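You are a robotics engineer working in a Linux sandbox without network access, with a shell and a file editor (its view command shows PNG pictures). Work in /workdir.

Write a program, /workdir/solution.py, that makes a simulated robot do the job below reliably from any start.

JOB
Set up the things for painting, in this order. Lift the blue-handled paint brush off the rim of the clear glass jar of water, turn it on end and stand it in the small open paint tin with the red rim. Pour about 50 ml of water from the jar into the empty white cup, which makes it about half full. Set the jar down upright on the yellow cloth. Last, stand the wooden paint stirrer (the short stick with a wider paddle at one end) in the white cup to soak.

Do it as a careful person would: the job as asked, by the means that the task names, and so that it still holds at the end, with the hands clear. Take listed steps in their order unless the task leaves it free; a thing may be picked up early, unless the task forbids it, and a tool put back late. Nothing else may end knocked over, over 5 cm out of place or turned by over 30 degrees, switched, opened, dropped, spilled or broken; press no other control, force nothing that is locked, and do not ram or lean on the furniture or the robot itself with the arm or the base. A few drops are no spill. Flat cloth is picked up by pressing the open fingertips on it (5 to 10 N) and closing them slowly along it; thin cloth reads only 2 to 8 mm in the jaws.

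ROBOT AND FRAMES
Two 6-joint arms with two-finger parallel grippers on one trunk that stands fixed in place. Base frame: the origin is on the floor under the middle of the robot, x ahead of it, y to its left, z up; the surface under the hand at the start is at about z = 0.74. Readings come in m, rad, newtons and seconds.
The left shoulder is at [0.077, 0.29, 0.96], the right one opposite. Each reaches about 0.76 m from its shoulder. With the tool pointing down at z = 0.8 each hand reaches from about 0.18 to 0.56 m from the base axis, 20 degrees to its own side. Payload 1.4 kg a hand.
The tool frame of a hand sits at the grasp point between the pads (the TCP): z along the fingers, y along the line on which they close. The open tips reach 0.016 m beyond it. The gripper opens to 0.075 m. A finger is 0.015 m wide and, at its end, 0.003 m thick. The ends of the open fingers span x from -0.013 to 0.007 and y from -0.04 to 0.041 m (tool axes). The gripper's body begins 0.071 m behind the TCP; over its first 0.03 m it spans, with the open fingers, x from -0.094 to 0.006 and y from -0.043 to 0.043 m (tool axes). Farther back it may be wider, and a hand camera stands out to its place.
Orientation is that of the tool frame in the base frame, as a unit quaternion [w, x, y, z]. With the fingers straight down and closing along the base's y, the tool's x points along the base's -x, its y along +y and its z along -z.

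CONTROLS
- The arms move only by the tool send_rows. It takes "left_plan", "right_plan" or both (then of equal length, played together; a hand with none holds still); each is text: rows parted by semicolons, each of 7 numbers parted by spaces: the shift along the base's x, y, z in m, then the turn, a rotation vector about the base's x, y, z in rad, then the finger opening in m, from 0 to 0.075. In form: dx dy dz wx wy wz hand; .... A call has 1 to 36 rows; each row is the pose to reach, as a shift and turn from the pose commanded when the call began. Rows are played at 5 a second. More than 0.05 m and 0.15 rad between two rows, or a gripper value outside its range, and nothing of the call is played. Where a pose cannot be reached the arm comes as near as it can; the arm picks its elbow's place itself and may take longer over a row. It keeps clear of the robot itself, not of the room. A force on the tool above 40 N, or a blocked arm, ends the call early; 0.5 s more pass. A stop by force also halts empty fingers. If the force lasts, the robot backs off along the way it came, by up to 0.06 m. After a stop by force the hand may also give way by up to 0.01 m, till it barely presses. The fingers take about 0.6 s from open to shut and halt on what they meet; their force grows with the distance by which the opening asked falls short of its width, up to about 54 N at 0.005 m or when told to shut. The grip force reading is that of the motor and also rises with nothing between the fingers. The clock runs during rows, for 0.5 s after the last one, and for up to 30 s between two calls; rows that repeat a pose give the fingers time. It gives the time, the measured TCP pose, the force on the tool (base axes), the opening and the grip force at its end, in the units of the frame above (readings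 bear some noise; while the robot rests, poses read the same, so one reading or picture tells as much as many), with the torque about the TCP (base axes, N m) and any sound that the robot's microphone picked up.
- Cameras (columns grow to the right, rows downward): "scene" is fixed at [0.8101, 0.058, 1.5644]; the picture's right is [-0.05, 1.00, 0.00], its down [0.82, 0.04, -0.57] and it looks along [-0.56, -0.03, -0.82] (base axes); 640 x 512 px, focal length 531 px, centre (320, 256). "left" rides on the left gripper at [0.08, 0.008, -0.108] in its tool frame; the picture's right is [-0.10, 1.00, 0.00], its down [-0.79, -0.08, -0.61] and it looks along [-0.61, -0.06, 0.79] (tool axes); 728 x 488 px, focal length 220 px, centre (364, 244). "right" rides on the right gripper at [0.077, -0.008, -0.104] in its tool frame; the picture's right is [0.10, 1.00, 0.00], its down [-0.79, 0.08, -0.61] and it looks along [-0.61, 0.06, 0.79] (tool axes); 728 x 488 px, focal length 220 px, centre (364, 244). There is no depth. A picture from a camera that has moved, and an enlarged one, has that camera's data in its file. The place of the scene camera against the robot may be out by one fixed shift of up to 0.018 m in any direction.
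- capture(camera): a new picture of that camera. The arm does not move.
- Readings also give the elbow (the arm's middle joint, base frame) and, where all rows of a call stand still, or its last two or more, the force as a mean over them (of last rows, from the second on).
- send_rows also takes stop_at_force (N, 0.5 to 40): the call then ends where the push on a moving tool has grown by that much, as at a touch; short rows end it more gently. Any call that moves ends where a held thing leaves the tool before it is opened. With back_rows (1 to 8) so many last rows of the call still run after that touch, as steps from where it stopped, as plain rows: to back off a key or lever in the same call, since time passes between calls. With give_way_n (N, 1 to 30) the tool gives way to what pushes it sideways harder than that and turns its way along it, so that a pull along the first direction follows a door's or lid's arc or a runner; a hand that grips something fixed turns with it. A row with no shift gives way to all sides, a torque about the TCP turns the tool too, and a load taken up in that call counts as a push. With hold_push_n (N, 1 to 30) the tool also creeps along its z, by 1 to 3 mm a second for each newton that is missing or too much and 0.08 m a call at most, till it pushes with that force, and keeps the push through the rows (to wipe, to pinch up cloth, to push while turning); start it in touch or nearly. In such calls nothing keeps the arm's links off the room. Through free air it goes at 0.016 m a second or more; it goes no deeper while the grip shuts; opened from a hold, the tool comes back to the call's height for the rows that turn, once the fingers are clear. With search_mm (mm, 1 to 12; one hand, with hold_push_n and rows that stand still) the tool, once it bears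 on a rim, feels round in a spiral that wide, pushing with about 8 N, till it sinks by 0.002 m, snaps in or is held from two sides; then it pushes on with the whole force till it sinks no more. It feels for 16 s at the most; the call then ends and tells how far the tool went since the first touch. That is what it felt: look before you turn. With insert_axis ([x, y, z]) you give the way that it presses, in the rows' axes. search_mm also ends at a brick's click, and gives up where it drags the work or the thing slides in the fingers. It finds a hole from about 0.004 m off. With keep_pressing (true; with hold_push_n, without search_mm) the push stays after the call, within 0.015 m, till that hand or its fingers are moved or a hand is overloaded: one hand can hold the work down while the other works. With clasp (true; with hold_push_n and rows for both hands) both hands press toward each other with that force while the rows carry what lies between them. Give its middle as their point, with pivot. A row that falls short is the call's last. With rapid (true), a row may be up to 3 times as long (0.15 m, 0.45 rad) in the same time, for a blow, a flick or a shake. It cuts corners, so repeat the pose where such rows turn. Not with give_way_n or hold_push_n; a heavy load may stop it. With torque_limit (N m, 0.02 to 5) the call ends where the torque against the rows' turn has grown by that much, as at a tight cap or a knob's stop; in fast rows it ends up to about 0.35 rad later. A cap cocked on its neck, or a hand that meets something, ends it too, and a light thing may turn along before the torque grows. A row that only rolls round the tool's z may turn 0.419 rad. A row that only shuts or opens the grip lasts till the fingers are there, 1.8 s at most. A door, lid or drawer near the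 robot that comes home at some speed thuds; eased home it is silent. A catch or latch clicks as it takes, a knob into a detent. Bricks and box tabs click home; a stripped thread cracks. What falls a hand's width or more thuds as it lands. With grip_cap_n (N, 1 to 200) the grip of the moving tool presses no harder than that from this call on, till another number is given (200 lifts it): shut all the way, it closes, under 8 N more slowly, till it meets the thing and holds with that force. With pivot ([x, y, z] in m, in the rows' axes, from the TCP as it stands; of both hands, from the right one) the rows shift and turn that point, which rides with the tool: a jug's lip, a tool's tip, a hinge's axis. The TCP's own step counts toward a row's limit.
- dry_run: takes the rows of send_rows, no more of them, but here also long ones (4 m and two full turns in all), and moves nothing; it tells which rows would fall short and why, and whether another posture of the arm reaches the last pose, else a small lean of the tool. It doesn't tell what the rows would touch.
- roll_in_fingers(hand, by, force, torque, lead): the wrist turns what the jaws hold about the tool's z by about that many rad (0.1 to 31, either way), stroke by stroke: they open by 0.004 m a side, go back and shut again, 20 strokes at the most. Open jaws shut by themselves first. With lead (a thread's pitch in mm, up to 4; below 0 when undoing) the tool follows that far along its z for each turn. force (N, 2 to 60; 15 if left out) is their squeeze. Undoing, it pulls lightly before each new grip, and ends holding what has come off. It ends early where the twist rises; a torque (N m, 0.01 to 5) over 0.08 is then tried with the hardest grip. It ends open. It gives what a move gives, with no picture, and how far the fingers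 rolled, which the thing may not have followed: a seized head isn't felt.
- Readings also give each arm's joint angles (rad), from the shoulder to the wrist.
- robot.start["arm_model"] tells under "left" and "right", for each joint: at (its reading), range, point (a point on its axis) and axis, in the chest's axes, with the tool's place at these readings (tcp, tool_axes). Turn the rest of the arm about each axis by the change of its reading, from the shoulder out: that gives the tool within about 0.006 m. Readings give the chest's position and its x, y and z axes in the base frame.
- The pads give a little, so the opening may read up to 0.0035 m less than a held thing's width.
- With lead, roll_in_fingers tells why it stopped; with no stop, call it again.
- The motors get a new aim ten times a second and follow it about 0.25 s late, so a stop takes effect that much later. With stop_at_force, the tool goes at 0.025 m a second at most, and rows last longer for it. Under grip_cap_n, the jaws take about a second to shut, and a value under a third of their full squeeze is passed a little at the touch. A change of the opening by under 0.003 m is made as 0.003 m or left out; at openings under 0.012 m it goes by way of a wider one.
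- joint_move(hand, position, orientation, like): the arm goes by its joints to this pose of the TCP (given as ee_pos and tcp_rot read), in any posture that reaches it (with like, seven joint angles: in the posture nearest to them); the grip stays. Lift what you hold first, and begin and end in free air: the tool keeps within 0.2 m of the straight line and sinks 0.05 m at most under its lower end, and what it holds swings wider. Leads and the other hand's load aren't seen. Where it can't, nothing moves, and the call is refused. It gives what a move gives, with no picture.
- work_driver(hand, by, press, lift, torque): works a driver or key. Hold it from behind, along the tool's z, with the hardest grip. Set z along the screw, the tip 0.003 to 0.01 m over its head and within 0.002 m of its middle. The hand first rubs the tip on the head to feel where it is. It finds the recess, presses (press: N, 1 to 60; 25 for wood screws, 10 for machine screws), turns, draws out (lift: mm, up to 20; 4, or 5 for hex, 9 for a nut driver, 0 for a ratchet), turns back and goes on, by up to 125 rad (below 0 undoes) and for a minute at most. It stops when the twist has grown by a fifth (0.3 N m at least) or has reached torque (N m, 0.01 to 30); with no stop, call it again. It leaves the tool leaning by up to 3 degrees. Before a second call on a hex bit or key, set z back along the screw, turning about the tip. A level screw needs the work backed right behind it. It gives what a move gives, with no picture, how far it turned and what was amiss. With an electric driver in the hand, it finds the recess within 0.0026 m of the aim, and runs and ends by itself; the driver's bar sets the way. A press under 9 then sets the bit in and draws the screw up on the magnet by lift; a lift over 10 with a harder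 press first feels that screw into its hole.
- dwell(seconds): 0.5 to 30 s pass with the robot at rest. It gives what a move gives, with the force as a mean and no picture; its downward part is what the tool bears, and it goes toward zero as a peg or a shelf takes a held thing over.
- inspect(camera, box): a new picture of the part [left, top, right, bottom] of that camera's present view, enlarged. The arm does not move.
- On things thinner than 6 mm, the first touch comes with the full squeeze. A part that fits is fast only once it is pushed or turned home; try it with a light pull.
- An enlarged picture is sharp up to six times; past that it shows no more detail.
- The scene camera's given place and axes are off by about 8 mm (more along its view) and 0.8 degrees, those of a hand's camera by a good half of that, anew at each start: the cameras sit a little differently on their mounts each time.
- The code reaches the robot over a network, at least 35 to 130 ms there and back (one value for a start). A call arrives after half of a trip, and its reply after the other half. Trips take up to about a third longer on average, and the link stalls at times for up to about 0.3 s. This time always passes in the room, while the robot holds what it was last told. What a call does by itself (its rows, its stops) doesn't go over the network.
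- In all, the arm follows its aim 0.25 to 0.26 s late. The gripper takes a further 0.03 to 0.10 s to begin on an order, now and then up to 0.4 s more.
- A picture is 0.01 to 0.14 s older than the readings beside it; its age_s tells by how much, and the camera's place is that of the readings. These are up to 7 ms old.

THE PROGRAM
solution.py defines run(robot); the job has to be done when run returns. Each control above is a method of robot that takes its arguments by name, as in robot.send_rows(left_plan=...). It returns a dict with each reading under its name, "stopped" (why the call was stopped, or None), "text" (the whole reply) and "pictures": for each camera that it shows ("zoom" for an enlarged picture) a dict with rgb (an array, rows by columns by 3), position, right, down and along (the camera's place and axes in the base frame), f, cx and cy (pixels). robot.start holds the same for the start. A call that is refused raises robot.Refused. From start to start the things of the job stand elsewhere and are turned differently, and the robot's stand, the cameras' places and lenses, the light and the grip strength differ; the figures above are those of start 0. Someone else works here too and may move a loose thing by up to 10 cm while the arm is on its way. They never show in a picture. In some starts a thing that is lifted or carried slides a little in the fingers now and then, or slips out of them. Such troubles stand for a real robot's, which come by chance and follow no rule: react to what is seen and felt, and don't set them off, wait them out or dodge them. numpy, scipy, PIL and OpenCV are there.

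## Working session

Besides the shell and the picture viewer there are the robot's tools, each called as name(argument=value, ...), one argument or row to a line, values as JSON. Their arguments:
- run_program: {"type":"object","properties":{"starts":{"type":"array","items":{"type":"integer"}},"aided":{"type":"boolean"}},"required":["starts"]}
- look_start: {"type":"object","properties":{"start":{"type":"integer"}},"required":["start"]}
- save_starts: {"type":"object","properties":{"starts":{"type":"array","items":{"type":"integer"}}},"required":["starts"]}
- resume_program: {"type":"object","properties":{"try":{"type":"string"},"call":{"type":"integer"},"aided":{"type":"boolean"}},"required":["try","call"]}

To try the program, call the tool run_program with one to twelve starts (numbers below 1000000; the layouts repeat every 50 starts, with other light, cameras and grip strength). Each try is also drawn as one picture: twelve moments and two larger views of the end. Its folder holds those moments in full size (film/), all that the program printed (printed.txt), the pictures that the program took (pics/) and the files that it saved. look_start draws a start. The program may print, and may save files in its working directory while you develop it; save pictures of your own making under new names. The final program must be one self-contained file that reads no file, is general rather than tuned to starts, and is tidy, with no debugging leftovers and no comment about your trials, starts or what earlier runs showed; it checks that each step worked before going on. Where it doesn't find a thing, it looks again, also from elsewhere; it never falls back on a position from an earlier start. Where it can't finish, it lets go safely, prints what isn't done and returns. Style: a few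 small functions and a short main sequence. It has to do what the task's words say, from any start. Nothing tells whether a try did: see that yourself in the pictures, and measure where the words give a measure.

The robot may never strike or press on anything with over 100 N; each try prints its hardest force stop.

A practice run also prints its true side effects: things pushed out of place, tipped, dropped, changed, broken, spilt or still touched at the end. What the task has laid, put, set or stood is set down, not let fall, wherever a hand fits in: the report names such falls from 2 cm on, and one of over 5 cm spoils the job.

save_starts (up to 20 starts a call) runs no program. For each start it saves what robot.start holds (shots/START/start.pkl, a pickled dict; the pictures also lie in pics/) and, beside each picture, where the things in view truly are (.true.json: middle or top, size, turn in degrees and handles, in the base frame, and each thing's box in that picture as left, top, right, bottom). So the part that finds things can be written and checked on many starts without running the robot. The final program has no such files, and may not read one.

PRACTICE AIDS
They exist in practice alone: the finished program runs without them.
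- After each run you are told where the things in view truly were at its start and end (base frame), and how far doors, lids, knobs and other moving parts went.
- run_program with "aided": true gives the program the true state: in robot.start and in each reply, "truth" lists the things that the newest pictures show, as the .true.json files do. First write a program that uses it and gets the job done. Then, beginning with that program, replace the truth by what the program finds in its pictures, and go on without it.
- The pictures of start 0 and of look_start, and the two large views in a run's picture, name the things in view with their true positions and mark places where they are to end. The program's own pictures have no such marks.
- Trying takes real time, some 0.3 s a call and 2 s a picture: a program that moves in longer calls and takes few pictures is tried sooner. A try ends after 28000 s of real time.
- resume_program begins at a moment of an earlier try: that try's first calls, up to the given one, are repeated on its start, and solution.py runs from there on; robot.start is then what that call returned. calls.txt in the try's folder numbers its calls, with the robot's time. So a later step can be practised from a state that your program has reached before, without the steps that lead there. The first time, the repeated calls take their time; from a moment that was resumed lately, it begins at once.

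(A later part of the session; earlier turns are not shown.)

```bash
cd /workdir/dev && cat parts/60_bench.py parts/70_plan.py
```

```text
# ---------------------------------------------------------------- the things on the bench

HEADINGS = rad(np.arange(0, 360, 15))
LOOKOUTS = SURVEY[[1, 3, 5]]
IN_REACH = (abs(PLAN[..., 0] - 0.46) < 0.32) & (abs(PLAN[..., 1]) < 0.48)


class Bench:
    """Where the things are, as last seen."""

    def __init__(self, rig):
        self.rig = rig
        self.places = {}
        self.cloth = None
        self.blocked = []       # tool poses on the way to which a hand has met something
        self.readings, self.poured = [], 0      # of the water in the jar; millilitres in the cup
        self.clutter = np.ones(PLAN.shape[:2], np.float32)      # distance to the nearest other object

    def all_places(self):
        held = [(arm.held[0], arm.held_pose()) for arm in self.rig.arms if arm.held]
        return list(self.places.items()) + held

    def views(self, shape=None, point=None, size=None):
        """Pictures round a point from all cameras that face it, with what may hide the shape marked."""
        views = []
        for eye in [None] + self.rig.arms:
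            if point is None or self.rig.faces(eye, point):
                view = self.rig.look(eye, point, size)
                far = 9 if point is None else np.linalg.norm(point - view.eye)
                for centres, radii in [body for arm in self.rig.arms for body in bodies(arm, arm is not eye)]:
                    if np.linalg.norm(centres - view.eye, axis=1).min() < far:
                        view.hide(centres, radii + 0.001)
                for other, pose in self.all_places():
                    if other is not shape and np.linalg.norm(other.middle(pose) - view.eye) < far - 0.01:
                        view.hide(apply(pose, other.skin), 0.001)
                view.weight = np.clip(0.25 / far, 0.5, 1) ** 2 if eye else 1
                views.append(view)
        return views

    def close_views(self, shape, pose):
        return self.views(shape, shape.middle(pose), 0.07 + 0.85 * shape.length)

    def close_look(self, shape, pose):
        """The best fit of a resting thing near a pose, with its certainty and how much of it was in view."""
        views, middle = self.close_views(shape, pose), pose @ slide(z=shape.length / 2)

        def rated(fit):
            score, seen = certainty(views, shape, fit)
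            return fit, score * (apply(fit, shape.skin)[:, 2].min() > BENCH - 0.01), seen

        def witnesses(fit):
            return sum(certainty([view], shape, fit)[0] > 0.4 for view in views)

        if not shape.colour:
            return rated(refine(views, shape, pose, middle, [0.03, 0.03, 0, 0, 0, 0]))
        same, flipped = (rated(refine(views, shape, middle @ spin(0, turn) @ inv(middle) @ pose, middle,
                                      [0, 0.012, 0.05, 0.1, 0, 0])) for turn in (0, np.pi))
        best = flipped if flipped[1] * min(flipped[2] / (same[2] + 1e-6), 1) > same[1] + 0.05 else same
        if 0.2 < best[1] < 0.75:
            slanted = [rated(propped(views, shape, fit[0])) for fit in (same, flipped)]
            better = [fit for fit in slanted if fit[1] > best[1] + 0.12 and witnesses(fit[0]) > 1]
            best = max(better, key=lambda fit: fit[1] * fit[2], default=best)
        return best

    def search(self, shape, around):
        """Looks for a thing round a point, or everywhere, and then closely at the likeliest places."""
        area = IN_REACH if around is None else np.linalg.norm((PLAN - around)[..., :2], axis=-1) < 0.14
        if not shape.colour:
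            area = area & (self.distance(PLAN, [shape, BRUSH, STIRRER]) > 0.015)
        views = self.views(shape, around, 0.36)
        heights = (JAR.length + 0.006, 0.03, 0.006) if shape is BRUSH else (0.004,)
        poses = likeliest(views, shape, candidates(views, shape, heights, area), 3)
        return max((self.close_look(shape, pose) for pose in poses), key=lambda fit: fit[1], default=(None, 0, 0))

    def outlooks(self, point=None):
        """Stops as the hands are, then with a full hand out of the way to a point, then with free hands at other posts."""
        yield
        for arm in self.rig.arms:
            if arm.held and point is not None:
                uncover(self, arm, point)
                yield
        for joints in [PARK, *LOOKOUTS]:
            for arm in self.rig.arms:
                if not arm.held and go_to_post(self, arm, joints):
                    yield
                    park(self, arm)

    def find(self, shape):
        """Finds a thing that stands or lies on the bench, wherever it has got to."""
        last = self.places.get(shape)
        point = None if last is None else shape.middle(last)
        looks = [lambda: self.search(shape, None)]
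        if last is not None:
            looks[:0] = [lambda: self.close_look(shape, last), lambda: self.search(shape, point)]
        for _ in self.outlooks(point):
            for look in looks:
                pose, score, _ = look()
                if score >= shape.enough:
                    self.places[shape] = pose
                    return pose
        raise Trouble(f'the {shape.name} is not to be seen')

    def confirm(self, shape):
        """The place of a thing, looked at once more just before the hand gets there."""
        last = self.places[shape]
        pose, score, seen = self.close_look(shape, last)
        if score < shape.enough and not shape.colour:
            pose, score, _ = self.search(shape, shape.middle(last))
        if score >= shape.enough:
            self.places[shape] = pose
        shift, turn = np.linalg.norm(gap(last, self.places[shape]), axis=1)
        if shift > 0.015 or turn > rad(12) or (score < shape.enough and seen > 0.4):
            raise Retry(f'the {shape.name} is not where it was')
        return self.places[shape]

    def find_cloth(self):
        """Notes places on the cloth, and how far each is from the cloth's edge."""
        yellow = np.zeros(PLAN.shape[:2], bool)
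        for _ in self.outlooks(self.cloth and self.cloth[0].mean(0)):
            for view in self.views():
                yellow |= (view.sample(blur(view.tones['yellow'], 1), PLAN) > 1) & view.overlooks(PLAN, 2.5)
            inset = CELL * cv2.distanceTransform(np.pad(yellow, 1).astype(np.uint8), cv2.DIST_L2, 5)[1:-1, 1:-1]
            if inset.max() > 0.06:
                good = inset[::10, ::10] > 0.048
                self.cloth = PLAN[::10, ::10][good], inset[::10, ::10][good]
                return
        raise Trouble('the cloth is not to be seen')

    def from_cloth(self, points):
        spots, insets = self.cloth
        return (np.linalg.norm((points[..., None, :] - spots)[..., :2], axis=-1) - insets).min(-1)

    def on_cloth(self, place):
        """Whether what can be seen of the bench all round a place for the jar is yellow."""
        ring = apply(frame(place[:3, 3]) @ spin(2, HEADINGS), [1.25 * JAR.radius * X])
        views = self.views(None, place[:3, 3], 0.16)
        yellow = np.any([view.sample(blur(view.tones['yellow'], 1), ring) > 0.7 for view in views], 0)
        seen = np.any([view.sample(cv2.erode(view.open, np.ones((15, 15))), ring) > 0.9 for view in views], 0)
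        print('each cloth', seen.sum(), (seen & ~yellow).sum())
        return (seen & ~yellow).sum() <= 0.15 * seen.sum()

    def map_clutter(self):
        """Notes where most views show something other than bare bench, cloth or the things of the job."""
        level, (votes, voters) = PLAN + 0.022 * Z, np.zeros((2, *PLAN.shape[:2]))
        views = [self.rig.look()] + [sighting.pop('view') for sighting in self.rig.sightings]
        while views:
            view = views.pop()
            for shape, pose in self.places.items():
                view.hide(apply(pose, shape.skin), 0.003)
            seen = (view.sample(view.open, level) > 0.99) & view.overlooks(level)
            voters += seen
            votes += seen & (view.sample(np.maximum(bare_bench(view), view.tones['yellow'] > 1), level) > 0.99)
        free = (votes >= 0.28 * voters) | (PLAN[..., 0] < 0.27)
        for shape, pose in self.places.items():
            free |= shape.distance(pose, level) < 0.012
        free = cv2.morphologyEx(free.astype(np.uint8), cv2.MORPH_CLOSE, np.ones((11, 11)))
        self.clutter = CELL * cv2.distanceTransform(free, cv2.DIST_L2, 5)

    def distance(self, points, spare):
        """From points to the nearest thing; other objects are taken to be as high as the tin."""
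        i, j = np.moveaxis(np.clip(cell_of(points), 0, np.array(self.clutter.shape) - 1).astype(int), -1, 0)
        nearest = np.hypot(self.clutter[i, j], np.maximum(points[..., 2] - BENCH - TIN.length, 0))
        for shape, pose in self.places.items():
            if shape not in spare:
                nearest = np.minimum(nearest, shape.distance(pose, points))
        return nearest


# ---------------------------------------------------------------- planning
#
# Parts of the robot are balls (x, y, z, radius) in the frames of the tool and the links.

FINGER = np.array([(0.006, 0.015, 0.0015), (-0.012, 0.015, 0.0015), (0.005, 0.0, 0.003), (-0.02, 0.0, 0.003),
                   (0.002, -0.02, 0.006), (-0.034, -0.018, 0.006), (-0.002, -0.045, 0.01), (-0.05, -0.036, 0.008),
                   (-0.068, -0.047, 0.009), (-0.085, -0.057, 0.011)])     # x, z and half the thickness
PALM = np.array([(x, y, -0.08, 0.02) for x in (-0.078, -0.044, -0.01) for y in (-0.04, 0, 0.04)]
                + [(-0.044, 0, -0.115, 0.035), (-0.044, 0, -0.16, 0.04),
                   (0.087, 0, -0.118, 0.019), (0.05, 0, -0.125, 0.012), (0.02, 0, -0.13, 0.012)])
WRIST = np.array([(0, 0, 0, 0.045), (-0.06, 0, 0.074, 0.038)])
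FOREARM = np.array([(0, 0, 0, 0.05), (-0.06, 0, 0.06, 0.04), (-0.06, 0, 0.12, 0.04), (-0.06, 0, 0.18, 0.04)])
UPPER_ARM = np.array([(0, 0, 0, 0.055), (0, 0, 0.08, 0.04), (0, 0, 0.16, 0.04)])
TRUNK = np.array([(0.06, y, 0.89, 0.05) for y in (-0.3, 0.3)] + [(0, 0, z, 0.045) for z in np.arange(0.9, 1.4, 0.07)])
SIDEWAYS = 0.52     # tall things may stand farther out than this
AMPLE = 0.025       # a clearance that leaves nothing to be wished


def hand_balls(opening):
    x, z, half = FINGER.T
    return np.vstack([np.c_[x, side * (opening / 2 + half), z, half] for side in (-1, 1)] + [PALM])


def placed(*parts):
    """Centres and radii of balls, given as pairs of poses and the balls that ride on them."""
    return (np.concatenate([apply(pose, balls[:, :3]) for pose, balls in parts], -2),
            np.concatenate([balls[:, 3] for _, balls in parts]))


def bodies(arm, with_camera):
    """The arm as it stands, as groups of balls whose outlines cover it."""
    links, hand = arm.links(arm.joints), hand_balls(arm.width)
    groups = [(links[-1], balls) for balls in np.split(hand, [10, 20, 29, 31])[:4 + with_camera]]
    groups += [(links[3], WRIST), (links[2], FOREARM), (links[1], UPPER_ARM)]
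    return [placed(group) for group in groups]


def apart(centres, radii, others, other_radii):
    """The least gap between two sets of balls."""
    squares = (centres ** 2).sum(-1)[..., None] + (others ** 2).sum(-1)[..., None, :] \
        - 2 * centres @ np.swapaxes(others, -1, -2)
    return (np.sqrt(np.maximum(squares, 0)) - radii[:, None] - other_radii).min((-1, -2))


def from_beam(points):
    """From points to the beam that carries the arms."""
    return np.hypot(np.maximum(points[..., 0] - 0.16, 0), np.maximum(abs(points[..., 2] - 0.83) - 0.03, 0))


def room(bench, arm, joints, opening, held=None, spare=()):
    """The clearance of an arm, and of what it holds, from everything but the spared things."""
    links, stated, other = arm.links(joints), chain(arm.stated_base, joints), bench.rig.other(arm)
    parts = [(links[-1], hand_balls(opening)), (links[3], WRIST)]
    if held:
        parts.append((links[-1] @ held[1], np.c_[held[0].skin, np.full(len(held[0].skin), 0.002)]))
    centres, radii = placed(*parts)
    may_touch = np.where(radii < 0.007, AMPLE - 0.003, 0)
    nearest = np.min([bench.distance(centres, spare), centres[..., 2] - BENCH + may_touch, from_beam(centres),
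                      np.maximum(SIDEWAYS - abs(centres[..., 1]), centres[..., 2] - 1.06)], 0) - radii
    read, read_radii = placed((stated[-1], hand_balls(opening)), (stated[3], WRIST))
    allowed = 2 * (from_beam(read) - read_radii - 0.01)      # the robot's own guard goes by its readings
    idle = other.links(other.joints)
    robot = placed((idle[-1], hand_balls(other.opening)[[0, 9, 10, 19, 24, 29, 30, 31]]), (idle[3], WRIST),
                   (idle[2], FOREARM), (idle[1], UPPER_ARM), (np.eye(4), TRUNK))
    return np.min([nearest.min(-1), allowed.min(-1), apart(centres, radii, *robot) - 0.01,
                   apart(centres, radii, *placed((links[1], UPPER_ARM)))], 0)


def merit(bench, arm, tools, opening, held=None, spare=()):
    """The clearance at tool poses, counted up to what is ample and less near the joints' limits."""
    joints = arm.solve(tools)
    value = AMPLE * np.minimum(leeway(joints) / rad(18), 1)
    for tool in bench.blocked:
        value[np.linalg.norm(apply(tools - tool, PALM[:, :3]), axis=-1).max(-1) < 0.035] = -1
    reached = np.argwhere(value > 0)
    for first in range(0, len(reached), 2000):
        part = tuple(reached[first:first + 2000].T)
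        own = held and (held[0], np.broadcast_to(held[1], tools.shape)[part])
        value[part] = np.minimum(value[part], room(bench, arm, joints[part], opening, own, spare))
    return value


def directness(arm, start, ends):
    """A small gain for those tool poses to which the straight way from a start stays within reach."""
    middles = raised(between(start, ends, 7)[..., 1:-1, :, :], 0.06)
    return 0.012 * (leeway(arm.solve(middles)).min(-1) > 0)


def levelled(tools, grip):
    """The tool poses, turned just so that the thing in this grip is upright."""
    turn = Rotation.from_rotvec(np.arcsin(np.cross((tools @ grip)[:, :3, 2], Z))).as_matrix()
    return frame(tools[:, :3, 3], turn @ tools[:, :3, :3])


def ways(arm, goal, level):
    """Paths of joints to a pose, over the top at several heights; if level, the held thing stays upright."""
    start, home = arm.pose(), PARK * arm.mirror()
    climb = goal[2, 3] - start[2, 3]
    for lift, out, even in itertools.product((0, 0.03, 0.06, 0.1, 0.15), (0, 0.05), (0, 1)):
        up = slide(out, 0, lift + even * max(climb, 0)) @ start
        over = raised(goal, lift + even * max(-climb, 0))
        rise, sink = arm.solve(between(start, up, 8)), arm.solve(between(over, goal, 8))
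        yield np.vstack([rise, arm.solve(between(up, over, 30)), sink])
        across = np.linspace(rise[-1], sink[0], 30)
        if not level:
            yield np.vstack([rise, across, sink])
            yield np.vstack([rise, np.linspace(rise[-1], home, 20), np.linspace(home, sink[0], 20), sink])
        elif np.isfinite(across).all():
            yield np.vstack([rise, arm.solve(levelled(arm.links(across)[-1], arm.held[1])), sink])


def route(bench, arm, goal):
    """A short path of joints to a pose that keeps clear of everything, if there is one."""
    best, least = None, np.inf
    for path in ways(arm, goal, level=bool(arm.held) and arm.held[0] is JAR):
        if (leeway(path) > min(0, leeway(arm.joints) - 0.01)).all():
            clear = room(bench, arm, path, arm.opening, arm.held)
            steps = abs(np.diff(path, axis=0)).max(1)
            cost = steps @ (1 + (np.maximum(0.045 - clear[1:], 0) / 0.007) ** 2)
            if cost < least and clear.min() > min(0.006, clear[0], clear[-1]) - 0.002:
                best, least = path, cost
    return best


def travel(bench, arm, goal, speed=1.0):
    path = route(bench, arm, goal)
    if path is None:
        raise Awkward(f'the {arm.name} arm finds no clear way')
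    arm.follow(path, speed)


def uncover(bench, arm, point):
    """Takes a hand, without tilting it, out of the scene camera's line of sight to a point."""
    dx, dy, dz, turn = grid(span(0.15, 0.05), span(0.2, 0.04), [0, 0.05], rad(span(60, 30)))
    here, eye = arm.pose(), bench.rig.camera_pose()[:3, 3]
    tools = slide(dx, dy, dz) @ frame(here[:3, 3]) @ spin(2, turn) @ frame(turn=here[:3, :3])
    links = arm.links(np.nan_to_num(arm.solve(tools)))
    centres, radii = placed((links[-1], hand_balls(OPEN)), (links[-1], np.array([(0, 0, 0, 0.05)])),
                            (links[3], WRIST), (links[2], FOREARM))
    aside = (np.linalg.norm(np.cross(centres - eye, unit(point - eye)), axis=-1) - radii).min(1)
    value = np.minimum(aside, 0.045) - 0.05 * np.sqrt(dx ** 2 + dy ** 2 + dz ** 2 + (0.1 * turn) ** 2)
    clear = merit(bench, arm, tools, arm.width, arm.held) > 0.008
    for tool in tools[clear][np.argsort(-value[clear])][:5]:
        path = route(bench, arm, tool)
        if path is not None:
            return arm.follow(path, 0.6)


def go_to_post(bench, arm, joints):
    """Takes a free hand to a posture, if it is not there and can get there; tells whether it moved."""
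    if abs(arm.joints - joints * arm.mirror()).max() < 0.05:
        return False
    path = route(bench, arm, arm.links(joints * arm.mirror())[-1])
    if path is not None:
        arm.follow(path)
    return path is not None


def park(bench, arm):
    go_to_post(bench, arm, PARK)
```

```bash
cd /workdir/dev && cat parts/80_sticks.py parts/90_main.py
```

```text
# ---------------------------------------------------------------- picking up and putting down

def opening_for(shape):
    return 0.034 if shape.colour else OPEN


def approach(grasp):
    """The poses through which a hand goes to a grasp and lifts off from it."""
    return np.stack([backed(grasp, 0.08), backed(grasp, 0.04), grasp, raised(grasp, 0.04)], -3)


def pick_up(bench, arm, shape, grasp):
    """Goes to a thing, looks at it again from close by, grips it and lifts it."""
    planned = bench.places[shape]
    grasp = inv(planned) @ grasp
    park(bench, bench.rig.other(arm))
    arm.opening = opening_for(shape)
    travel(bench, arm, backed(planned @ grasp, 0.08))
    for distance in (0.05, 0.004):
        tool = bench.confirm(shape) @ grasp
        on_bench = tool[2, 3] < BENCH + 0.02
        if not arm.reach(raised(backed(tool, distance - 0.004), 0.003 * on_bench), 0.4):
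            bench.blocked.append(tool)
            let_go(arm, opening_for(shape))
            raise Retry(f'something is in the way to the {shape.name}')
    if on_bench:
        arm.grip(0.02)
        arm.touch_down(0.012)
        arm.line(raised(arm.pose(), 0.002), 0.2)
    arm.grip(0)
    if not shape.least_width < arm.width < 2 * shape.radius + 0.005:
        let_go(arm, opening_for(shape))
        raise Retry(f'the fingers missed the {shape.name}')
    arm.held = shape, inv(arm.pose()) @ bench.places.pop(shape)
    arm.line(raised(arm.pose(), 0.04), 0.3)


def holder(bench, shape):
    return next((arm for arm in bench.rig.arms if arm.held and arm.held[0] is shape), None)


def check_grip(bench, arm):
    """Looks whether the held thing has slid or turned in the fingers, notes how it sits, and tells how sure that is."""
    (shape, grip), tool = arm.held, arm.pose()
    views, options = bench.close_views(shape, tool @ grip), []
    for shift, turn, doubt in ((0.002, 0, 0), (0.018, 0, 0.05), (0.012, 0.35, 0.17 if shape.colour else 0.07)):
        pose = refine(views, shape, tool @ grip, tool, [shift, 0.001, shift, 0, turn, 0])
        options.append((certainty(views, shape, pose)[0], doubt, pose))
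    score, _, pose = max(options, key=lambda option: option[0] - option[1])
    if score > 0.35:
        arm.held = shape, inv(tool) @ pose
    return score


def tool_for(arm, pose):
    """Where the tool must be to bring the held thing to a pose."""
    return pose @ inv(arm.held[1])


def release(bench, arm, floor, drift=(0, 0, 0)):
    """Lowers the held thing till a floor at about this height bears it, and lets go."""
    shape = arm.held[0]
    if not arm.touch_down(0.05, drift):
        raise Retry(f'there is nothing under the {shape.name}')
    if shape is BRUSH and arm.held_pose()[2, 3] > floor + 0.003:
        arm.touch_down(0.02, drift)
    bench.places[shape] = raised(arm.held_pose(), floor - arm.held_pose()[2, 3])
    let_go(arm, opening_for(shape))


def let_go(arm, opening):
    """Opens the fingers and draws them back."""
    if arm.held:
        arm.grip(min(arm.width + 0.008, opening))
    arm.held = None
    arm.grip(opening)
    arm.line(backed(arm.pose(), 0.07), 0.4)


def hover(bench, arm, rest):
    travel(bench, arm, tool_for(arm, raised(rest, 0.04)), 0.6)
    check_grip(bench, arm)


def set_down(bench, arm, rest):
    """Puts the held thing down from where it hovers."""
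    arm.reach(tool_for(arm, raised(rest, 0.008)), 0.3)
    release(bench, arm, rest[2, 3])


def best_rest(bench, arm, held, start, spots, against):
    """The merit and pose of the best of these spots for a thing so held, coming from the tool pose start."""
    shape, grip = held
    which, heading = grid(np.argsort(against)[:40], HEADINGS)
    rests = lying(shape, spots[which] + 0.006 * Z, heading) if shape.colour else frame(spots[which]) @ spin(2, heading)
    tools = raised(rests, 0.012 * bool(shape.colour)) @ inv(grip)
    values = np.minimum(merit(bench, arm, approach(tools), opening_for(shape), spare=[shape]).min(1),
                        bench.distance(apply(rests, shape.skin), [shape]).min(1))
    ranks = values + (values > 0) * (directness(arm, start, tools) - against[which] * (values > 0.009))
    return values[ranks.argmax()], rests[ranks.argmax()]


def put_aside(bench, arm):
    """Puts the held thing down on a free part of the bench near the hand."""
    spots = PLAN[::25, ::25][IN_REACH[::25, ::25] & (PLAN[::25, ::25, 0] > 0.3)]
    spots = spots[np.minimum(bench.distance(spots, []), bench.from_cloth(spots)) > 0.06]
    against = 0.03 * np.linalg.norm((spots - arm.pose()[:3, 3])[:, :2], axis=1)
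    value, rest = best_rest(bench, arm, arm.held, arm.pose(), spots, against)
    if value <= 0:
        raise Trouble(f'there is no room to put the {arm.held[0].name} down')
    hover(bench, arm, rest)
    set_down(bench, arm, rest)


# ---------------------------------------------------------------- standing a stick in a vessel

# The top-heavy brush may tip out of the low tin as it leans over, so it is stood upright on its end: brought up to
# the wall and eased off it again. The stirrer leans across the cup. For each: the lean, how far off centre it
# passes the rim, and how it drifts outward as it sinks to the floor.
STANCE = {TIN: (0, 0.022, -0.16), CUP: (rad(24), 0.017, 0.15)}
VESSEL_FLOOR = 0.003


def stick_grasps(stick, place, backs, slants, rolls=(-20, -10, 0, 10, 20)):
    """Grasps this far from the handle's end, slanting toward the foot, and what counts against each."""
    back, slant, roll, flip = grid(backs, rad(slants), rad(rolls), [0, np.pi])
    tools = (place @ slide(z=stick.length - back) @ spin(2, roll) @ spin(1, -np.pi / 2 - slant)
             @ spin(2, flip) @ slide(0.003, 0, -0.004))
    sunk = np.maximum(BENCH + 0.001 - apply(tools, hand_balls(0.008)[[0, 1, 10, 11], :3])[..., 2].min(-1), 0)
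    against = np.where(sunk > 0, 0.008 * abs(slant) + 0.06 * roll ** 2, 0.004 * abs(slant - rad(30)) + 0.01 * abs(roll))
    return raised(tools, sunk), against + 0.1 * abs(back - 0.034)


def rated_grasps(bench, stick, place, backs, slants):
    """Merit, cost, arm and tool pose of each grasp of a stick that is in reach, best first."""
    tools, against = stick_grasps(stick, place, backs, slants)
    options = []
    for arm in bench.rig.arms:
        values = merit(bench, arm, approach(tools), opening_for(stick), spare=[stick]).min(1)
        options += [(value, cost, arm, tool) for value, cost, tool in zip(values, against, tools) if value > 0]
    return sorted(options, key=lambda option: option[1] - option[0])


def stances(vessel, place, heading, twist):
    """A stick over a vessel, at its rim, down in it, leaning a little above the floor, and on the floor."""
    last, off, _ = STANCE[vessel]
    lean = np.array([min(last, rad(15))] * 3 + [last] * 2)
    foot = np.array([vessel.length + 0.02, vessel.length, 0.018, 0.014, VESSEL_FLOOR])
    across = (foot - 0.5 * vessel.length) * np.tan(lean)
    across[3:] = off - (vessel.length - VESSEL_FLOOR) * np.tan(last)
    heading, twist = np.asarray(heading)[..., None], np.asarray(twist)[..., None]
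    return frame(place[:3, 3]) @ spin(2, heading) @ slide(across, 0, foot) @ spin(1, lean) @ spin(2, twist)


def best_stance(bench, arm, stick, grip, vessel):
    """The merit and poses of the best way to stand a stick so gripped in the vessel."""
    heading, twist = grid(HEADINGS, [0, np.pi])
    poses = stances(vessel, bench.places[vessel], heading, twist)
    tools = poses @ inv(grip)
    tools = np.concatenate([tools, backed(tools[:, -1:], 0.07)], 1)
    value = merit(bench, arm, tools, opening_for(stick), spare=[stick]).min(1)
    if JAR in bench.places:
        tips = apply(poses[:, -1], [stick.length * Z])[:, 0]
        away = sum(np.linalg.norm((tips - place)[:, :2], axis=1) * weight
                   for place, weight in ((bench.places[JAR][:3, 3], 1), (arm.base()[:3, 3], 0.5)))
        value -= 0.05 * (away.max() - away) * (value > 0.008)
    return value.max(), poses[value.argmax()]


def best_stick_grasp(bench, stick, vessel):
    """The merit, arm and grasp with which a stick is best picked up and stood in the vessel."""
    place, best = bench.places[stick], (-1, 0, None, None)
    for value, cost, arm, tool in rated_grasps(bench, stick, place, [0.014, 0.024, 0.034, 0.046], [-10, 0, 10, 20, 30, 40]):
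        if value - cost > best[0]:
            value = min(value, best_stance(bench, arm, stick, inv(tool) @ place, vessel)[0] + 0.003)
            best = max(best, (value - cost, value, arm, tool), key=lambda option: option[0])
    return best[1:]


def handiness(bench, stick, vessel, rests):
    """How well a stick could be picked up from each of these level poses and stood in the vessel."""
    grasps = inv(rests[0]) @ stick_grasps(stick, rests[0], [0.034], [10, 30], [0])[0]
    return np.max([np.minimum(merit(bench, arm, approach(rests @ grasp), opening_for(stick), spare=[stick]).min(1),
                              best_stance(bench, arm, stick, inv(grasp), vessel)[0])
                   for arm in bench.rig.arms for grasp in grasps], 0)


def best_shift(bench, stick, vessel):
    """An arm, a grasp and a handier resting place for a stick that cannot be taken as it lies."""
    place = bench.places[stick]
    middle = stick.middle(place)
    dx, dy, turn = grid(span(0.16, 0.04), span(0.2, 0.04), rad(span(90, 30)))
    middles = np.c_[dx + middle[0], dy + middle[1], np.full(len(dx), BENCH + 0.005)]
    rests = lying(stick, middles, turn + np.arctan2(-place[1, 2], -place[0, 2]))
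    skins = apply(rests, stick.skin)
    free = np.min([bench.distance(skins, [stick]), bench.from_cloth(skins), skins[..., 0] - 0.22], (0, 2)) > 0.03
    handy = np.where(free, handiness(bench, stick, vessel, rests), -1)
    rests, ways_off, handy = rests[handy > 0], np.hypot(dx, dy)[handy > 0], handy[handy > 0]
    best = (0, None, None, None)
    for value, cost, arm, tool in rated_grasps(bench, stick, place, np.arange(0.01, stick.length, 0.02), span(30, 15))[:12]:
        values = np.minimum(handy, merit(bench, arm, approach(rests @ inv(place) @ tool), opening_for(stick), spare=[stick]).min(1))
        values = np.minimum(values, value + 0.005) - 0.02 * ways_off
        if len(values) and values.max() > best[0]:
            best = values.max(), arm, tool, rests[values.argmax()]
    if not best[1]:
        raise Trouble(f'no hand can get at the {stick.name}')
    return best[1:]


def shift(bench, stick, vessel):
    """Lays a stick down where it can be taken by its handle."""
    arm, grasp, rest = best_shift(bench, stick, vessel)
    pick_up(bench, arm, stick, grasp)
    hover(bench, arm, rest)
    set_down(bench, arm, rest)


def put_in(bench, arm, vessel):
    """Turns the held stick on end, lowers it into the vessel, leans it over and lets go."""
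    stick, planned = arm.held[0], bench.places[vessel]
    value, poses = best_stance(bench, arm, *arm.held, vessel)
    if value <= 0:
        raise Awkward(f'the {stick.name} cannot be brought to the {vessel.name}')
    travel(bench, arm, tool_for(arm, raised(poses[0], 0.01)))
    poses = inv(planned) @ poses
    for pose in poses[:2]:
        check_grip(bench, arm)
        arm.reach(tool_for(arm, bench.confirm(vessel) @ pose), 0.3)
    down, leaning = bench.places[vessel] @ poses[2:4]
    arm.line(tool_for(arm, down), 0.25)
    arm.line(tool_for(arm, leaning), 0.2)
    outward = unit((stick.middle(leaning) - bench.places[vessel][:3, 3]) * (X + Y))
    release(bench, arm, BENCH + VESSEL_FLOOR, STANCE[vessel][2] * outward)
    park(bench, arm)


def stands_in(bench, stick, vessel):
    """Whether the stick is seen to rise out of the vessel; if so, notes how it leans."""
    place = frame(bench.find(vessel)[:3, 3])
    views = bench.views(stick, place[:3, 3] + stick.length / 2 * Z, 0.1 + stick.length)
    heading, lean, off = grid(rad(np.arange(0, 360, 4)), rad(np.arange(0, 48, 2)), span(0.018, 0.006))
    poses = place @ spin(2, heading) @ slide(off, 0, 0.004) @ spin(1, lean)
    poses = poses[abs(off + vessel.length * np.tan(lean)) < vessel.radius]
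    handle = HANDLE[stick]
    pose = poses[best_of(views, handle.edges, poses, 0.003)[0]]
    pose = refine(views, handle, pose, frame(stick.middle(pose)), [0.006, 0.006, 0.004, 0.08, 0.08, 0])
    stands = certainty(views, handle, pose)[0] >= handle.enough
    if stands:
        bench.places[stick] = pose
    return stands


def take_stick(bench, stick, vessel):
    """Picks a stick up so that it can be stood in the vessel, and tells with which arm."""
    bench.find(stick)
    value, arm, grasp = best_stick_grasp(bench, stick, vessel)
    if value < 0.008:
        shift(bench, stick, vessel)
        raise Retry(f'the {stick.name} had to be laid where it is easier to take')
    pick_up(bench, arm, stick, grasp)
    return arm


def stand_in(bench, stick, vessel):
    """Stands a stick in a vessel, from wherever it is."""
    arm = holder(bench, stick)
    if not arm and stick not in bench.places and stands_in(bench, stick, vessel):
        return
    bench.find(vessel)
    put_in(bench, arm or take_stick(bench, stick, vessel), vessel)
    if not stands_in(bench, stick, vessel):
        del bench.places[stick]
        raise Retry(f'the {stick.name} has not stayed in the {vessel.name}')


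# ---------------------------------------------------------------- the job

STEPS = [('stand the brush in the tin', lambda bench: stand_in(bench, BRUSH, TIN)),
         ('pour 50 ml of water into the cup', pour),
         ('set the jar on the cloth', set_jar_down),
         ('stand the stirrer in the cup', lambda bench: stand_in(bench, STIRRER, CUP))]


def survey(rig):
    bench = Bench(rig)
    for shape in (TIN, CUP, BRUSH):
        bench.find(shape)
    bench.places[JAR] = slide(*BRUSH.middle(bench.places[BRUSH])[:2], BENCH)
    for shape in (JAR, STIRRER):
        bench.find(shape)
    bench.map_clutter()
    bench.find_cloth()
    return bench


def free_hands(bench):
    """Puts down whatever is held and takes both hands out of the way."""
    for arm in bench.rig.arms:
        if arm.held:
            put_aside(bench, arm)
        park(bench, arm)


def persist(step, bench):
    """Does a step, and takes it up anew where something has moved or slipped."""
    awkward = False
    for _ in range(8):
        try:
            if awkward:
                free_hands(bench)
            return step(bench)
        except (Retry, bench.rig.robot.Refused) as reason:
            print(f'{reason}; trying again')
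            awkward = isinstance(reason, Awkward)
    raise Trouble('it went wrong too often')


def run(robot):
    bench, left = None, list(STEPS)
    try:
        rig = Rig(robot)
        calibrate(rig)
        bench = survey(rig)
        while left:
            persist(left[0][1], bench)
            print('done:', left.pop(0)[0])
        for stick, vessel in ((BRUSH, TIN), (STIRRER, CUP)):
            if not stands_in(bench, stick, vessel):
                raise Trouble(f'the {stick.name} no longer stands in the {vessel.name}')
    except (Trouble, Retry, robot.Refused) as reason:
        print(f'stopping: {reason}', *(f'not done: {name}' for name, _ in left), sep='\n')
        if bench:
            with contextlib.suppress(Trouble):
                persist(free_hands, bench)
```

```bash
cd /workdir/dev && cat dbg.py lib.py sm.py mk.sh ed.py x_go.py x_pour.py; df -h /workdir | tail -1; ls ../runs | tail -20
```

```text
# ===== debug wrapper
import pickle,time,traceback,os,builtins,copy
np.set_printoptions(precision=1,suppress=True,linewidth=200)
LOG=open('log.txt','w'); ST={'truth':{},'n':0,'views':[],'clock':0,'t0':time.time(),'calls':0}
def mem(): return '%dMB'%(__import__('resource').getrusage(0).ru_maxrss/1024)
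def log(*a): builtins.print(' '.join(' '.join(['%.0f'%ST['clock']]+[str(x) for x in a]).replace('array','').replace('[ ','[').replace('np.float64','').split()),file=LOG,flush=True)
def print(*a,**k):
    log('PRINT',*a)
    if not str(a[0]).startswith(('done','each')): builtins.print(*a)
NAMES={'cup':'mixing cup','tin':'paint pot','jar':'water jar','brush':'paint brush','stirrer':'paint stirrer'}
SH={s.name:s for s in (CUP,TIN,JAR,BRUSH,STIRRER)}
class Spy:
    def __init__(s,r): s.r=r; s.start=r.start; s.Refused=r.Refused
    def __getattr__(s,k):
        def f(**kw):
            ST['calls']+=1; r=getattr(s.r,k)(**kw); ST['clock']=r.get('clock',ST['clock']); ST['text']=r['text']
            for t in r.get('truth') or []: ST['truth'][t['name']]=t
            if r.get('stopped'): log('STOPPED',r['stopped'])
            if 'sound' in r or 'thud' in r['text']: log('SOUND',r.get('sound'))
            return r
        return f
_look=Rig.look
def look(self,arm=None,at=None,size=0.1):
    v=_look(self,arm,at,size); v.n=ST['n']; ST['n']+=1; v.cam=arm.name if arm else 'scene'
    if hasattr(self,'cal'):
        cv2.imwrite('v%03d.jpg'%v.n,np.clip(v.rgb[:,:,::-1],0,255).astype(np.uint8),[1,97]); v.meta=dict(n=v.n,lens=v.lens,pose=v.pose,cam=v.cam,clock=ST['clock']); ST['views'].append(v.meta)
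    return v
Rig.look=look
_cert=certainty; _refine=refine; FITS=[]
def refine(views,shape,pose,about,spread):
    p=_refine(views,shape,pose,about,spread); FITS.append(dict(views=[v.n for v in views],shape=shape.name,prior=pose,about=about,spread=spread,pose=p,each=[0],tools=[a.pose() for a in ST['rig'].arms])); return p
_prop=propped
def propped(views,shape,pose):
    p=_prop(views,shape,pose); FITS[-1]['pose']=p; return p
def certainty(views,shape,p):
    r=_cert(views,shape,p); t=ST['truth'].get(NAMES[shape.name]); f=[f for f in FITS if f['pose'] is p]
    if not f or len(views)<len(f[-1]['views']): return r
    f=f[-1]; sh,tu=gap(f['prior'],p); each=[_cert([v],shape,p) for v in views]; f.update(truth=t,each=[r[0]],seen=r[1])
    log('fit',shape.name,'v%d'%views[0].n,'%.2f/%.1f'%r,'('+' '.join('%s%.0f/%.0f'%(v.cam[0],100*e[0]*max(.6/max(e[1],.01),1),10*e[1]) for v,e in zip(views,each))+')','d',sh*1e3,'%.0f'%np.degrees(np.linalg.norm(tu)),'tilt %.0f'%np.degrees(np.arccos(np.clip(p[2,2],-1,1))),'err',(shape.middle(p)-t['centre'])*1e3 if t else '',t and t['tilt'],t and t['foot_top_z'][0])
    return r
_views=Bench.views
def views(self,*a):
    V=_views(self,*a)
    for v in V: cv2.imwrite('o%03d.png'%v.n,(v.open*255).astype(np.uint8)); v.meta['weight']=v.weight
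    return V
Bench.views=views
def checkpoint(name,b):
    r=b.rig; arms=[{k:v for k,v in a.__dict__.items() if k!='robot'} for a in r.arms]
    for a in arms: a['held']=a['held'] and (a['held'][0].name,a['held'][1])
    pickle.dump(dict(arms=arms,rig={k:v for k,v in r.__dict__.items() if k in('pictures','casts','scene_errors','cal')},bench={k:v for k,v in b.__dict__.items() if k not in('rig','places')},places={s.name:p for s,p in b.places.items()},calls=ST['calls']),open('ck%d.pkl'%ST['calls'],'wb')); log('CHECKPOINT',name,ST['calls'],mem())
def restore(robot,path):
    d=pickle.load(open(path,'rb')); r=Rig.__new__(Rig); r.__dict__.update(d['rig']); r.robot=robot; r.arms=[]; r.sightings=[]
    for a in d['arms']:
        x=Arm.__new__(Arm); x.__dict__.update(a); x.robot=robot; x.held=x.held and (SH[x.held[0]],x.held[1]); r.arms.append(x)
    b=Bench(r); b.__dict__.update(d['bench']); b.places={SH[k]:p for k,p in d['places'].items()}; ST['rig']=r; ST['calls']=d['calls']; return b
def wrap(name,owner=None,res=lambda r,*a:''):
    f=getattr(owner,name) if owner else globals()[name]
    def g(*a,**k):
        t=time.time(); r=f(*a,**k); log(name,'#%d'%ST.get('calls',0),res(r,*a),'(%.0fs)'%(time.time()-t)); return r
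    setattr(owner,name,g) if owner else globals().__setitem__(name,g)
wrap('reach',Arm,lambda r,a,t,*_:(r,a.name,gap(a.pose(),t)[0]*1e3,'w%.1f'%(a.width*1e3),a.force))
wrap('grip',Arm,lambda r,a,*_:'w%.1f'%(a.width*1e3))
wrap('touch_down',Arm,lambda r,a,*_:(r,(a.pose()@a.held[1] if a.held else a.pose())[:3,3]*1e3,a.force))
wrap('travel',None,lambda r,b,a,*_:(a.name,np.degrees(a.joints)))
wrap('best_stick_grasp',None,lambda r,*_:r[1] and (round(r[0],3),r[1].name,np.degrees(r[1].solve(r[2]))))
wrap('best_jar_grasp',None,lambda r,*_:(r[0].name,np.degrees(r[0].solve(r[1])),'down %.0f'%np.degrees(np.arcsin(-r[1][2,2]))))
wrap('pick_up',None,lambda r,b,a,s,*_:checkpoint('holding '+s.name,b))
wrap('persist',None,lambda r,s,b:checkpoint('step',b))
wrap('survey',None,lambda r,*_:checkpoint('survey',r))
_cal=calibrate
def calibrate(rig):
    ST['rig']=rig; _cal(rig); rig.cal=True; log('calibrated #%d'%ST['calls'],mem(),'%.0fs'%(time.time()-ST['t0']),[len(s['pixels'][0]) for s in rig.sightings])
_run=run
def run(robot):
    try: experiment(Spy(robot)) if 'experiment' in globals() else _run(Spy(robot))
    except Exception: print(traceback.format_exc()[-330:])
    pickle.dump(dict(views=ST['views'],fits=FITS),open('dbg.pkl','wb')); log('end %.0fs'%(time.time()-ST['t0']),mem())
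_send=Arm.send
def send(self,rows,**k):
    j0=self.joints; r=_send(self,rows,**k)
    if abs(self.joints-rows[-1]).max()>rad(4): log('SHORT',self.name,'from',np.degrees(j0),'mid',np.degrees(rows[len(rows)//2]),'want',np.degrees(rows[-1]),'got',np.degrees(self.joints),ST['text'][:300].replace('\n',' '))
    return r
Arm.send=send
def lip_log(b,arm,tag):
    P=arm.held_pose(); ax=P[:3,2]; d=unit(ax*(X+Y))
    low=unit(d-ax*(d@ax)); F=np.stack([d,np.cross(Z,d),Z])
    lip=P[:3,3]+ax*JAR.length+0.028*low-b.places[CUP][:3,3]-CUP.length*Z
    tj,tc=ST['truth'].get('water jar'),ST['truth'].get('mixing cup')
    true=np.array(tj['centre'])+ax*JAR.length/2+0.028*low-np.array(tc['centre'])-CUP.length/2*Z if tj and tc else lip*0
    log('LIP',tag,'tilt %.1f'%np.degrees(np.arccos(P[2,2])),tj and tj['tilt'],'est',F@lip*1e3,'true',F@true*1e3)
_binit=Bench.__init__
def binit(self,rig): _binit(self,rig); ST['bench']=self
Bench.__init__=binit
_send2=Arm.send
def send2(self,rows,**k):
    r=_send2(self,rows,**k)
    if self.held and self.held[0] is JAR and self.held_pose()[2,2]<0.9: lip_log(ST['bench'],self,'%d rows'%len(rows))
    return r
Arm.send=send2
import glob,pickle,json,time,sys,os
exec(''.join(open(f).read() for f in sorted(glob.glob('/workdir/dev/parts/*.py'))))
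np.set_printoptions(precision=2,suppress=True,linewidth=200)
def tool(az,down,roll=0): return spin(2,rad(az))@spin(1,rad(90+down))@spin(2,rad(roll))
def dv(d):
    v=View({'rgb':d['rgb'],'f':1,'cx':0,'cy':0},d['pose']); v.lens=d['lens']; return v
def bgr(v): return np.clip(v.rgb[:,:,::-1],0,255).astype(np.uint8).copy()
def sheet(ims,cols,name='m0.png',size=None):
    h,w=size or (max(i.shape[0] for i in ims),max(i.shape[1] for i in ims)); rows=(len(ims)+cols-1)//cols
    S=np.zeros((rows*h,cols*w,3),np.uint8)
    for k,i in enumerate(ims):
        if size: f=min(h/i.shape[0],w/i.shape[1]); i=cv2.resize(i,(int(i.shape[1]*f),int(i.shape[0]*f)),interpolation=cv2.INTER_AREA)
        S[k//cols*h:k//cols*h+i.shape[0],k%cols*w:k%cols*w+i.shape[1]]=i
    cv2.imwrite('/workdir/dev/'+name,S)
def draw(im,v,shape,pose,col=(0,255,0),k=1):
    foot,axis=pose[:3,3],pose[:3,2]
    ac=unit(np.cross(v.eye-foot,axis)); B=np.stack([axis,ac,np.cross(axis,ac)])
    for p,n,t in shape.edges:
        for u in v.project(foot+p@B): cv2.circle(im,(int(round((u[0]+.5)*k*4-2)),int(round((u[1]+.5)*k*4-2))),5,col,-1,cv2.LINE_AA,2)
    return im

def truth(s,cam='scene'):
    d=json.load(open(glob.glob(f'/workdir/shots/{s}/pics/*{cam}.true.json')[0])); d=d if isinstance(d,list) else d.get('things',d)
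    return {t['name']:t for t in d}
def startview(s,cam='scene'):
    p=pickle.load(open(f'/workdir/shots/{s}/start.pkl','rb'))['pictures'][cam]; return View(p,stated_pose(p),colour_cast(View(p,stated_pose(p))))
NAMES={'cup':'mixing cup','tin':'paint pot','jar':'water jar','brush':'paint brush','stirrer':'paint stirrer'}
SH={s.name:s for s in (CUP,TIN,JAR,BRUSH,STIRRER)}
class Run:
    def __init__(s,name):
        s.dir=glob.glob(f'/workdir/runs/{name}')[0]; d=pickle.load(open(s.dir+'/dbg.pkl','rb')); s.meta={v['n']:v for v in d['views']}; s.fits=d['fits']
    def view(s,n):
        m=s.meta[n]; v=dv(dict(rgb=cv2.imread(s.dir+'/v%03d.jpg'%n)[:,:,::-1],pose=m['pose'],lens=m['lens'])); v.cam=m['cam']; v.weight=m.get('weight',1); o=cv2.imread(s.dir+'/o%03d.png'%n,0) if os.path.exists(s.dir+'/o%03d.png'%n) else None; v.open=v.open if o is None else o.astype(np.float32)/255; return v
    def show(s,ns,over=True):
        out=[]
        for n in ns:
            v=s.view(n); im=bgr(v); im=cv2.drawContours(im,cv2.findContours((v.open==0).astype(np.uint8),cv2.RETR_LIST,2)[0],-1,(255,0,255),1) if over else im; F=[f for f in s.fits if n in f['views']]
            if F and over: f=max(F,key=lambda f:max(f['each'])); draw(im,v,SH[f['shape']],f['pose'])
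            cv2.putText(im,'%d %s'%(n,v.cam),(5,30),0,1,(0,255,255),2); out.append(im)
        return out
# compact summary of runs
import sys,re,glob
for r in sys.argv[1:]:
  for d in sorted(glob.glob(f'/workdir/runs/{r}')):
    L=open(d+'/log.txt').read().splitlines(); o=[]
    for i,l in enumerate(L):
        if re.search(r'STOPPED|SOUND|PRINT (?!each|done)',l): o.append(re.sub(r'(\d+\.\d)\d+',r'\1',l.replace('PRINT ',''))[:90])
        m=re.match(r'(\d+) touch_down #(\d+) \((\w+), \(\[([^\]]*)',l)
        if m: o.append('td#%s%s%s'%(m[2],'' if m[3]=='True' else '!',' '+m[4].split()[-1].strip(',')))
    print(d.split('/')[-1],'|'.join(o))
#!/bin/sh
cd /workdir/dev; cat parts/*.py "$@" > ../solution.py
def sub(f,a,b):
    f='/workdir/dev/parts/'+f; s=open(f).read(); assert s.count(a)==1,(f,s.count(a),a); open(f,'w').write(s.replace(a,b))
def cut(f,a,b,new):
    f='/workdir/dev/parts/'+f; s=open(f).read(); i=s.index(a); j=s.index(b,i+1) if b else len(s); open(f,'w').write(s[:i]+new+s[j:])


def experiment(robot):
    b=restore(robot,'/workdir/runs/027_start70/ck106.pkl'); ST['calls']=130
    for a in b.rig.arms: a.read(robot.start); a.held=None; a.opening=a.width
    b.find_cloth(); persist(STEPS[0][1],b); print('ok')
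    robot.dwell(seconds=20); stands_in(b,BRUSH,TIN)


def lip_log(b,arm,tag):
    P=arm.held_pose(); ax=P[:3,2]; d=unit(ax*(X+Y)) if P[2,2]<0.99 else ST.get('d',X); ST['d']=d
    low=unit(d-ax*(d@ax)); F=np.stack([d,np.cross(Z,d),Z])
    lip=P[:3,3]+ax*JAR.length+0.028*low-b.places[CUP][:3,3]-CUP.length*Z
    tj,tc=ST['truth'].get('water jar'),ST['truth'].get('mixing cup')
    true=np.array(tj['centre'])+ax*JAR.length/2+0.028*low-np.array(tc['centre'])-CUP.length/2*Z if tj and tc else lip*0
    log('LIP',tag,'tilt %.1f'%np.degrees(np.arccos(P[2,2])),tj and tj['tilt'],'est',F@lip*1e3,'true',F@true*1e3)
def experiment(robot):
    b=restore(robot,CK); arm=holder(b,JAR)
    _s=Arm.send
    def s(self,rows,**k):
        r=_s(self,rows,**k)
        if self.held and self.held_pose()[2,2]<0.9: lip_log(b,self,'%d rows'%len(rows))
        return r
    Arm.send=s
    if SPLIT:
        _p=Arm.play
        def p(self,rows):
            t=np.arccos((self.links(rows)[-1]@self.held[1])[:,2,2]); k=t.argmax()
            if 2<k<len(rows)-3 and t[k]>0.9:
                _p(self,rows[:k-1]); b.rig.look(None,CUP.middle(b.places[CUP])+0.04*Z,0.14); _p(self,rows[k+1:])
            else: _p(self,rows)
        Arm.play=p
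    pour(b)
CK='/workdir/runs/022_start4/ck162.pkl'; SPLIT=True
/dev/vda        252G  9.0G   73G  12% /
027_start66
027_start69
027_start70
027_start71
027_start72
027_start73
027_start74
028_start70
029_start70
030_start70
031_start70
032_start70
033_start62
034_start70
034_start75
034_start76
034_start77
034_start78
034_start79
034_start80
```

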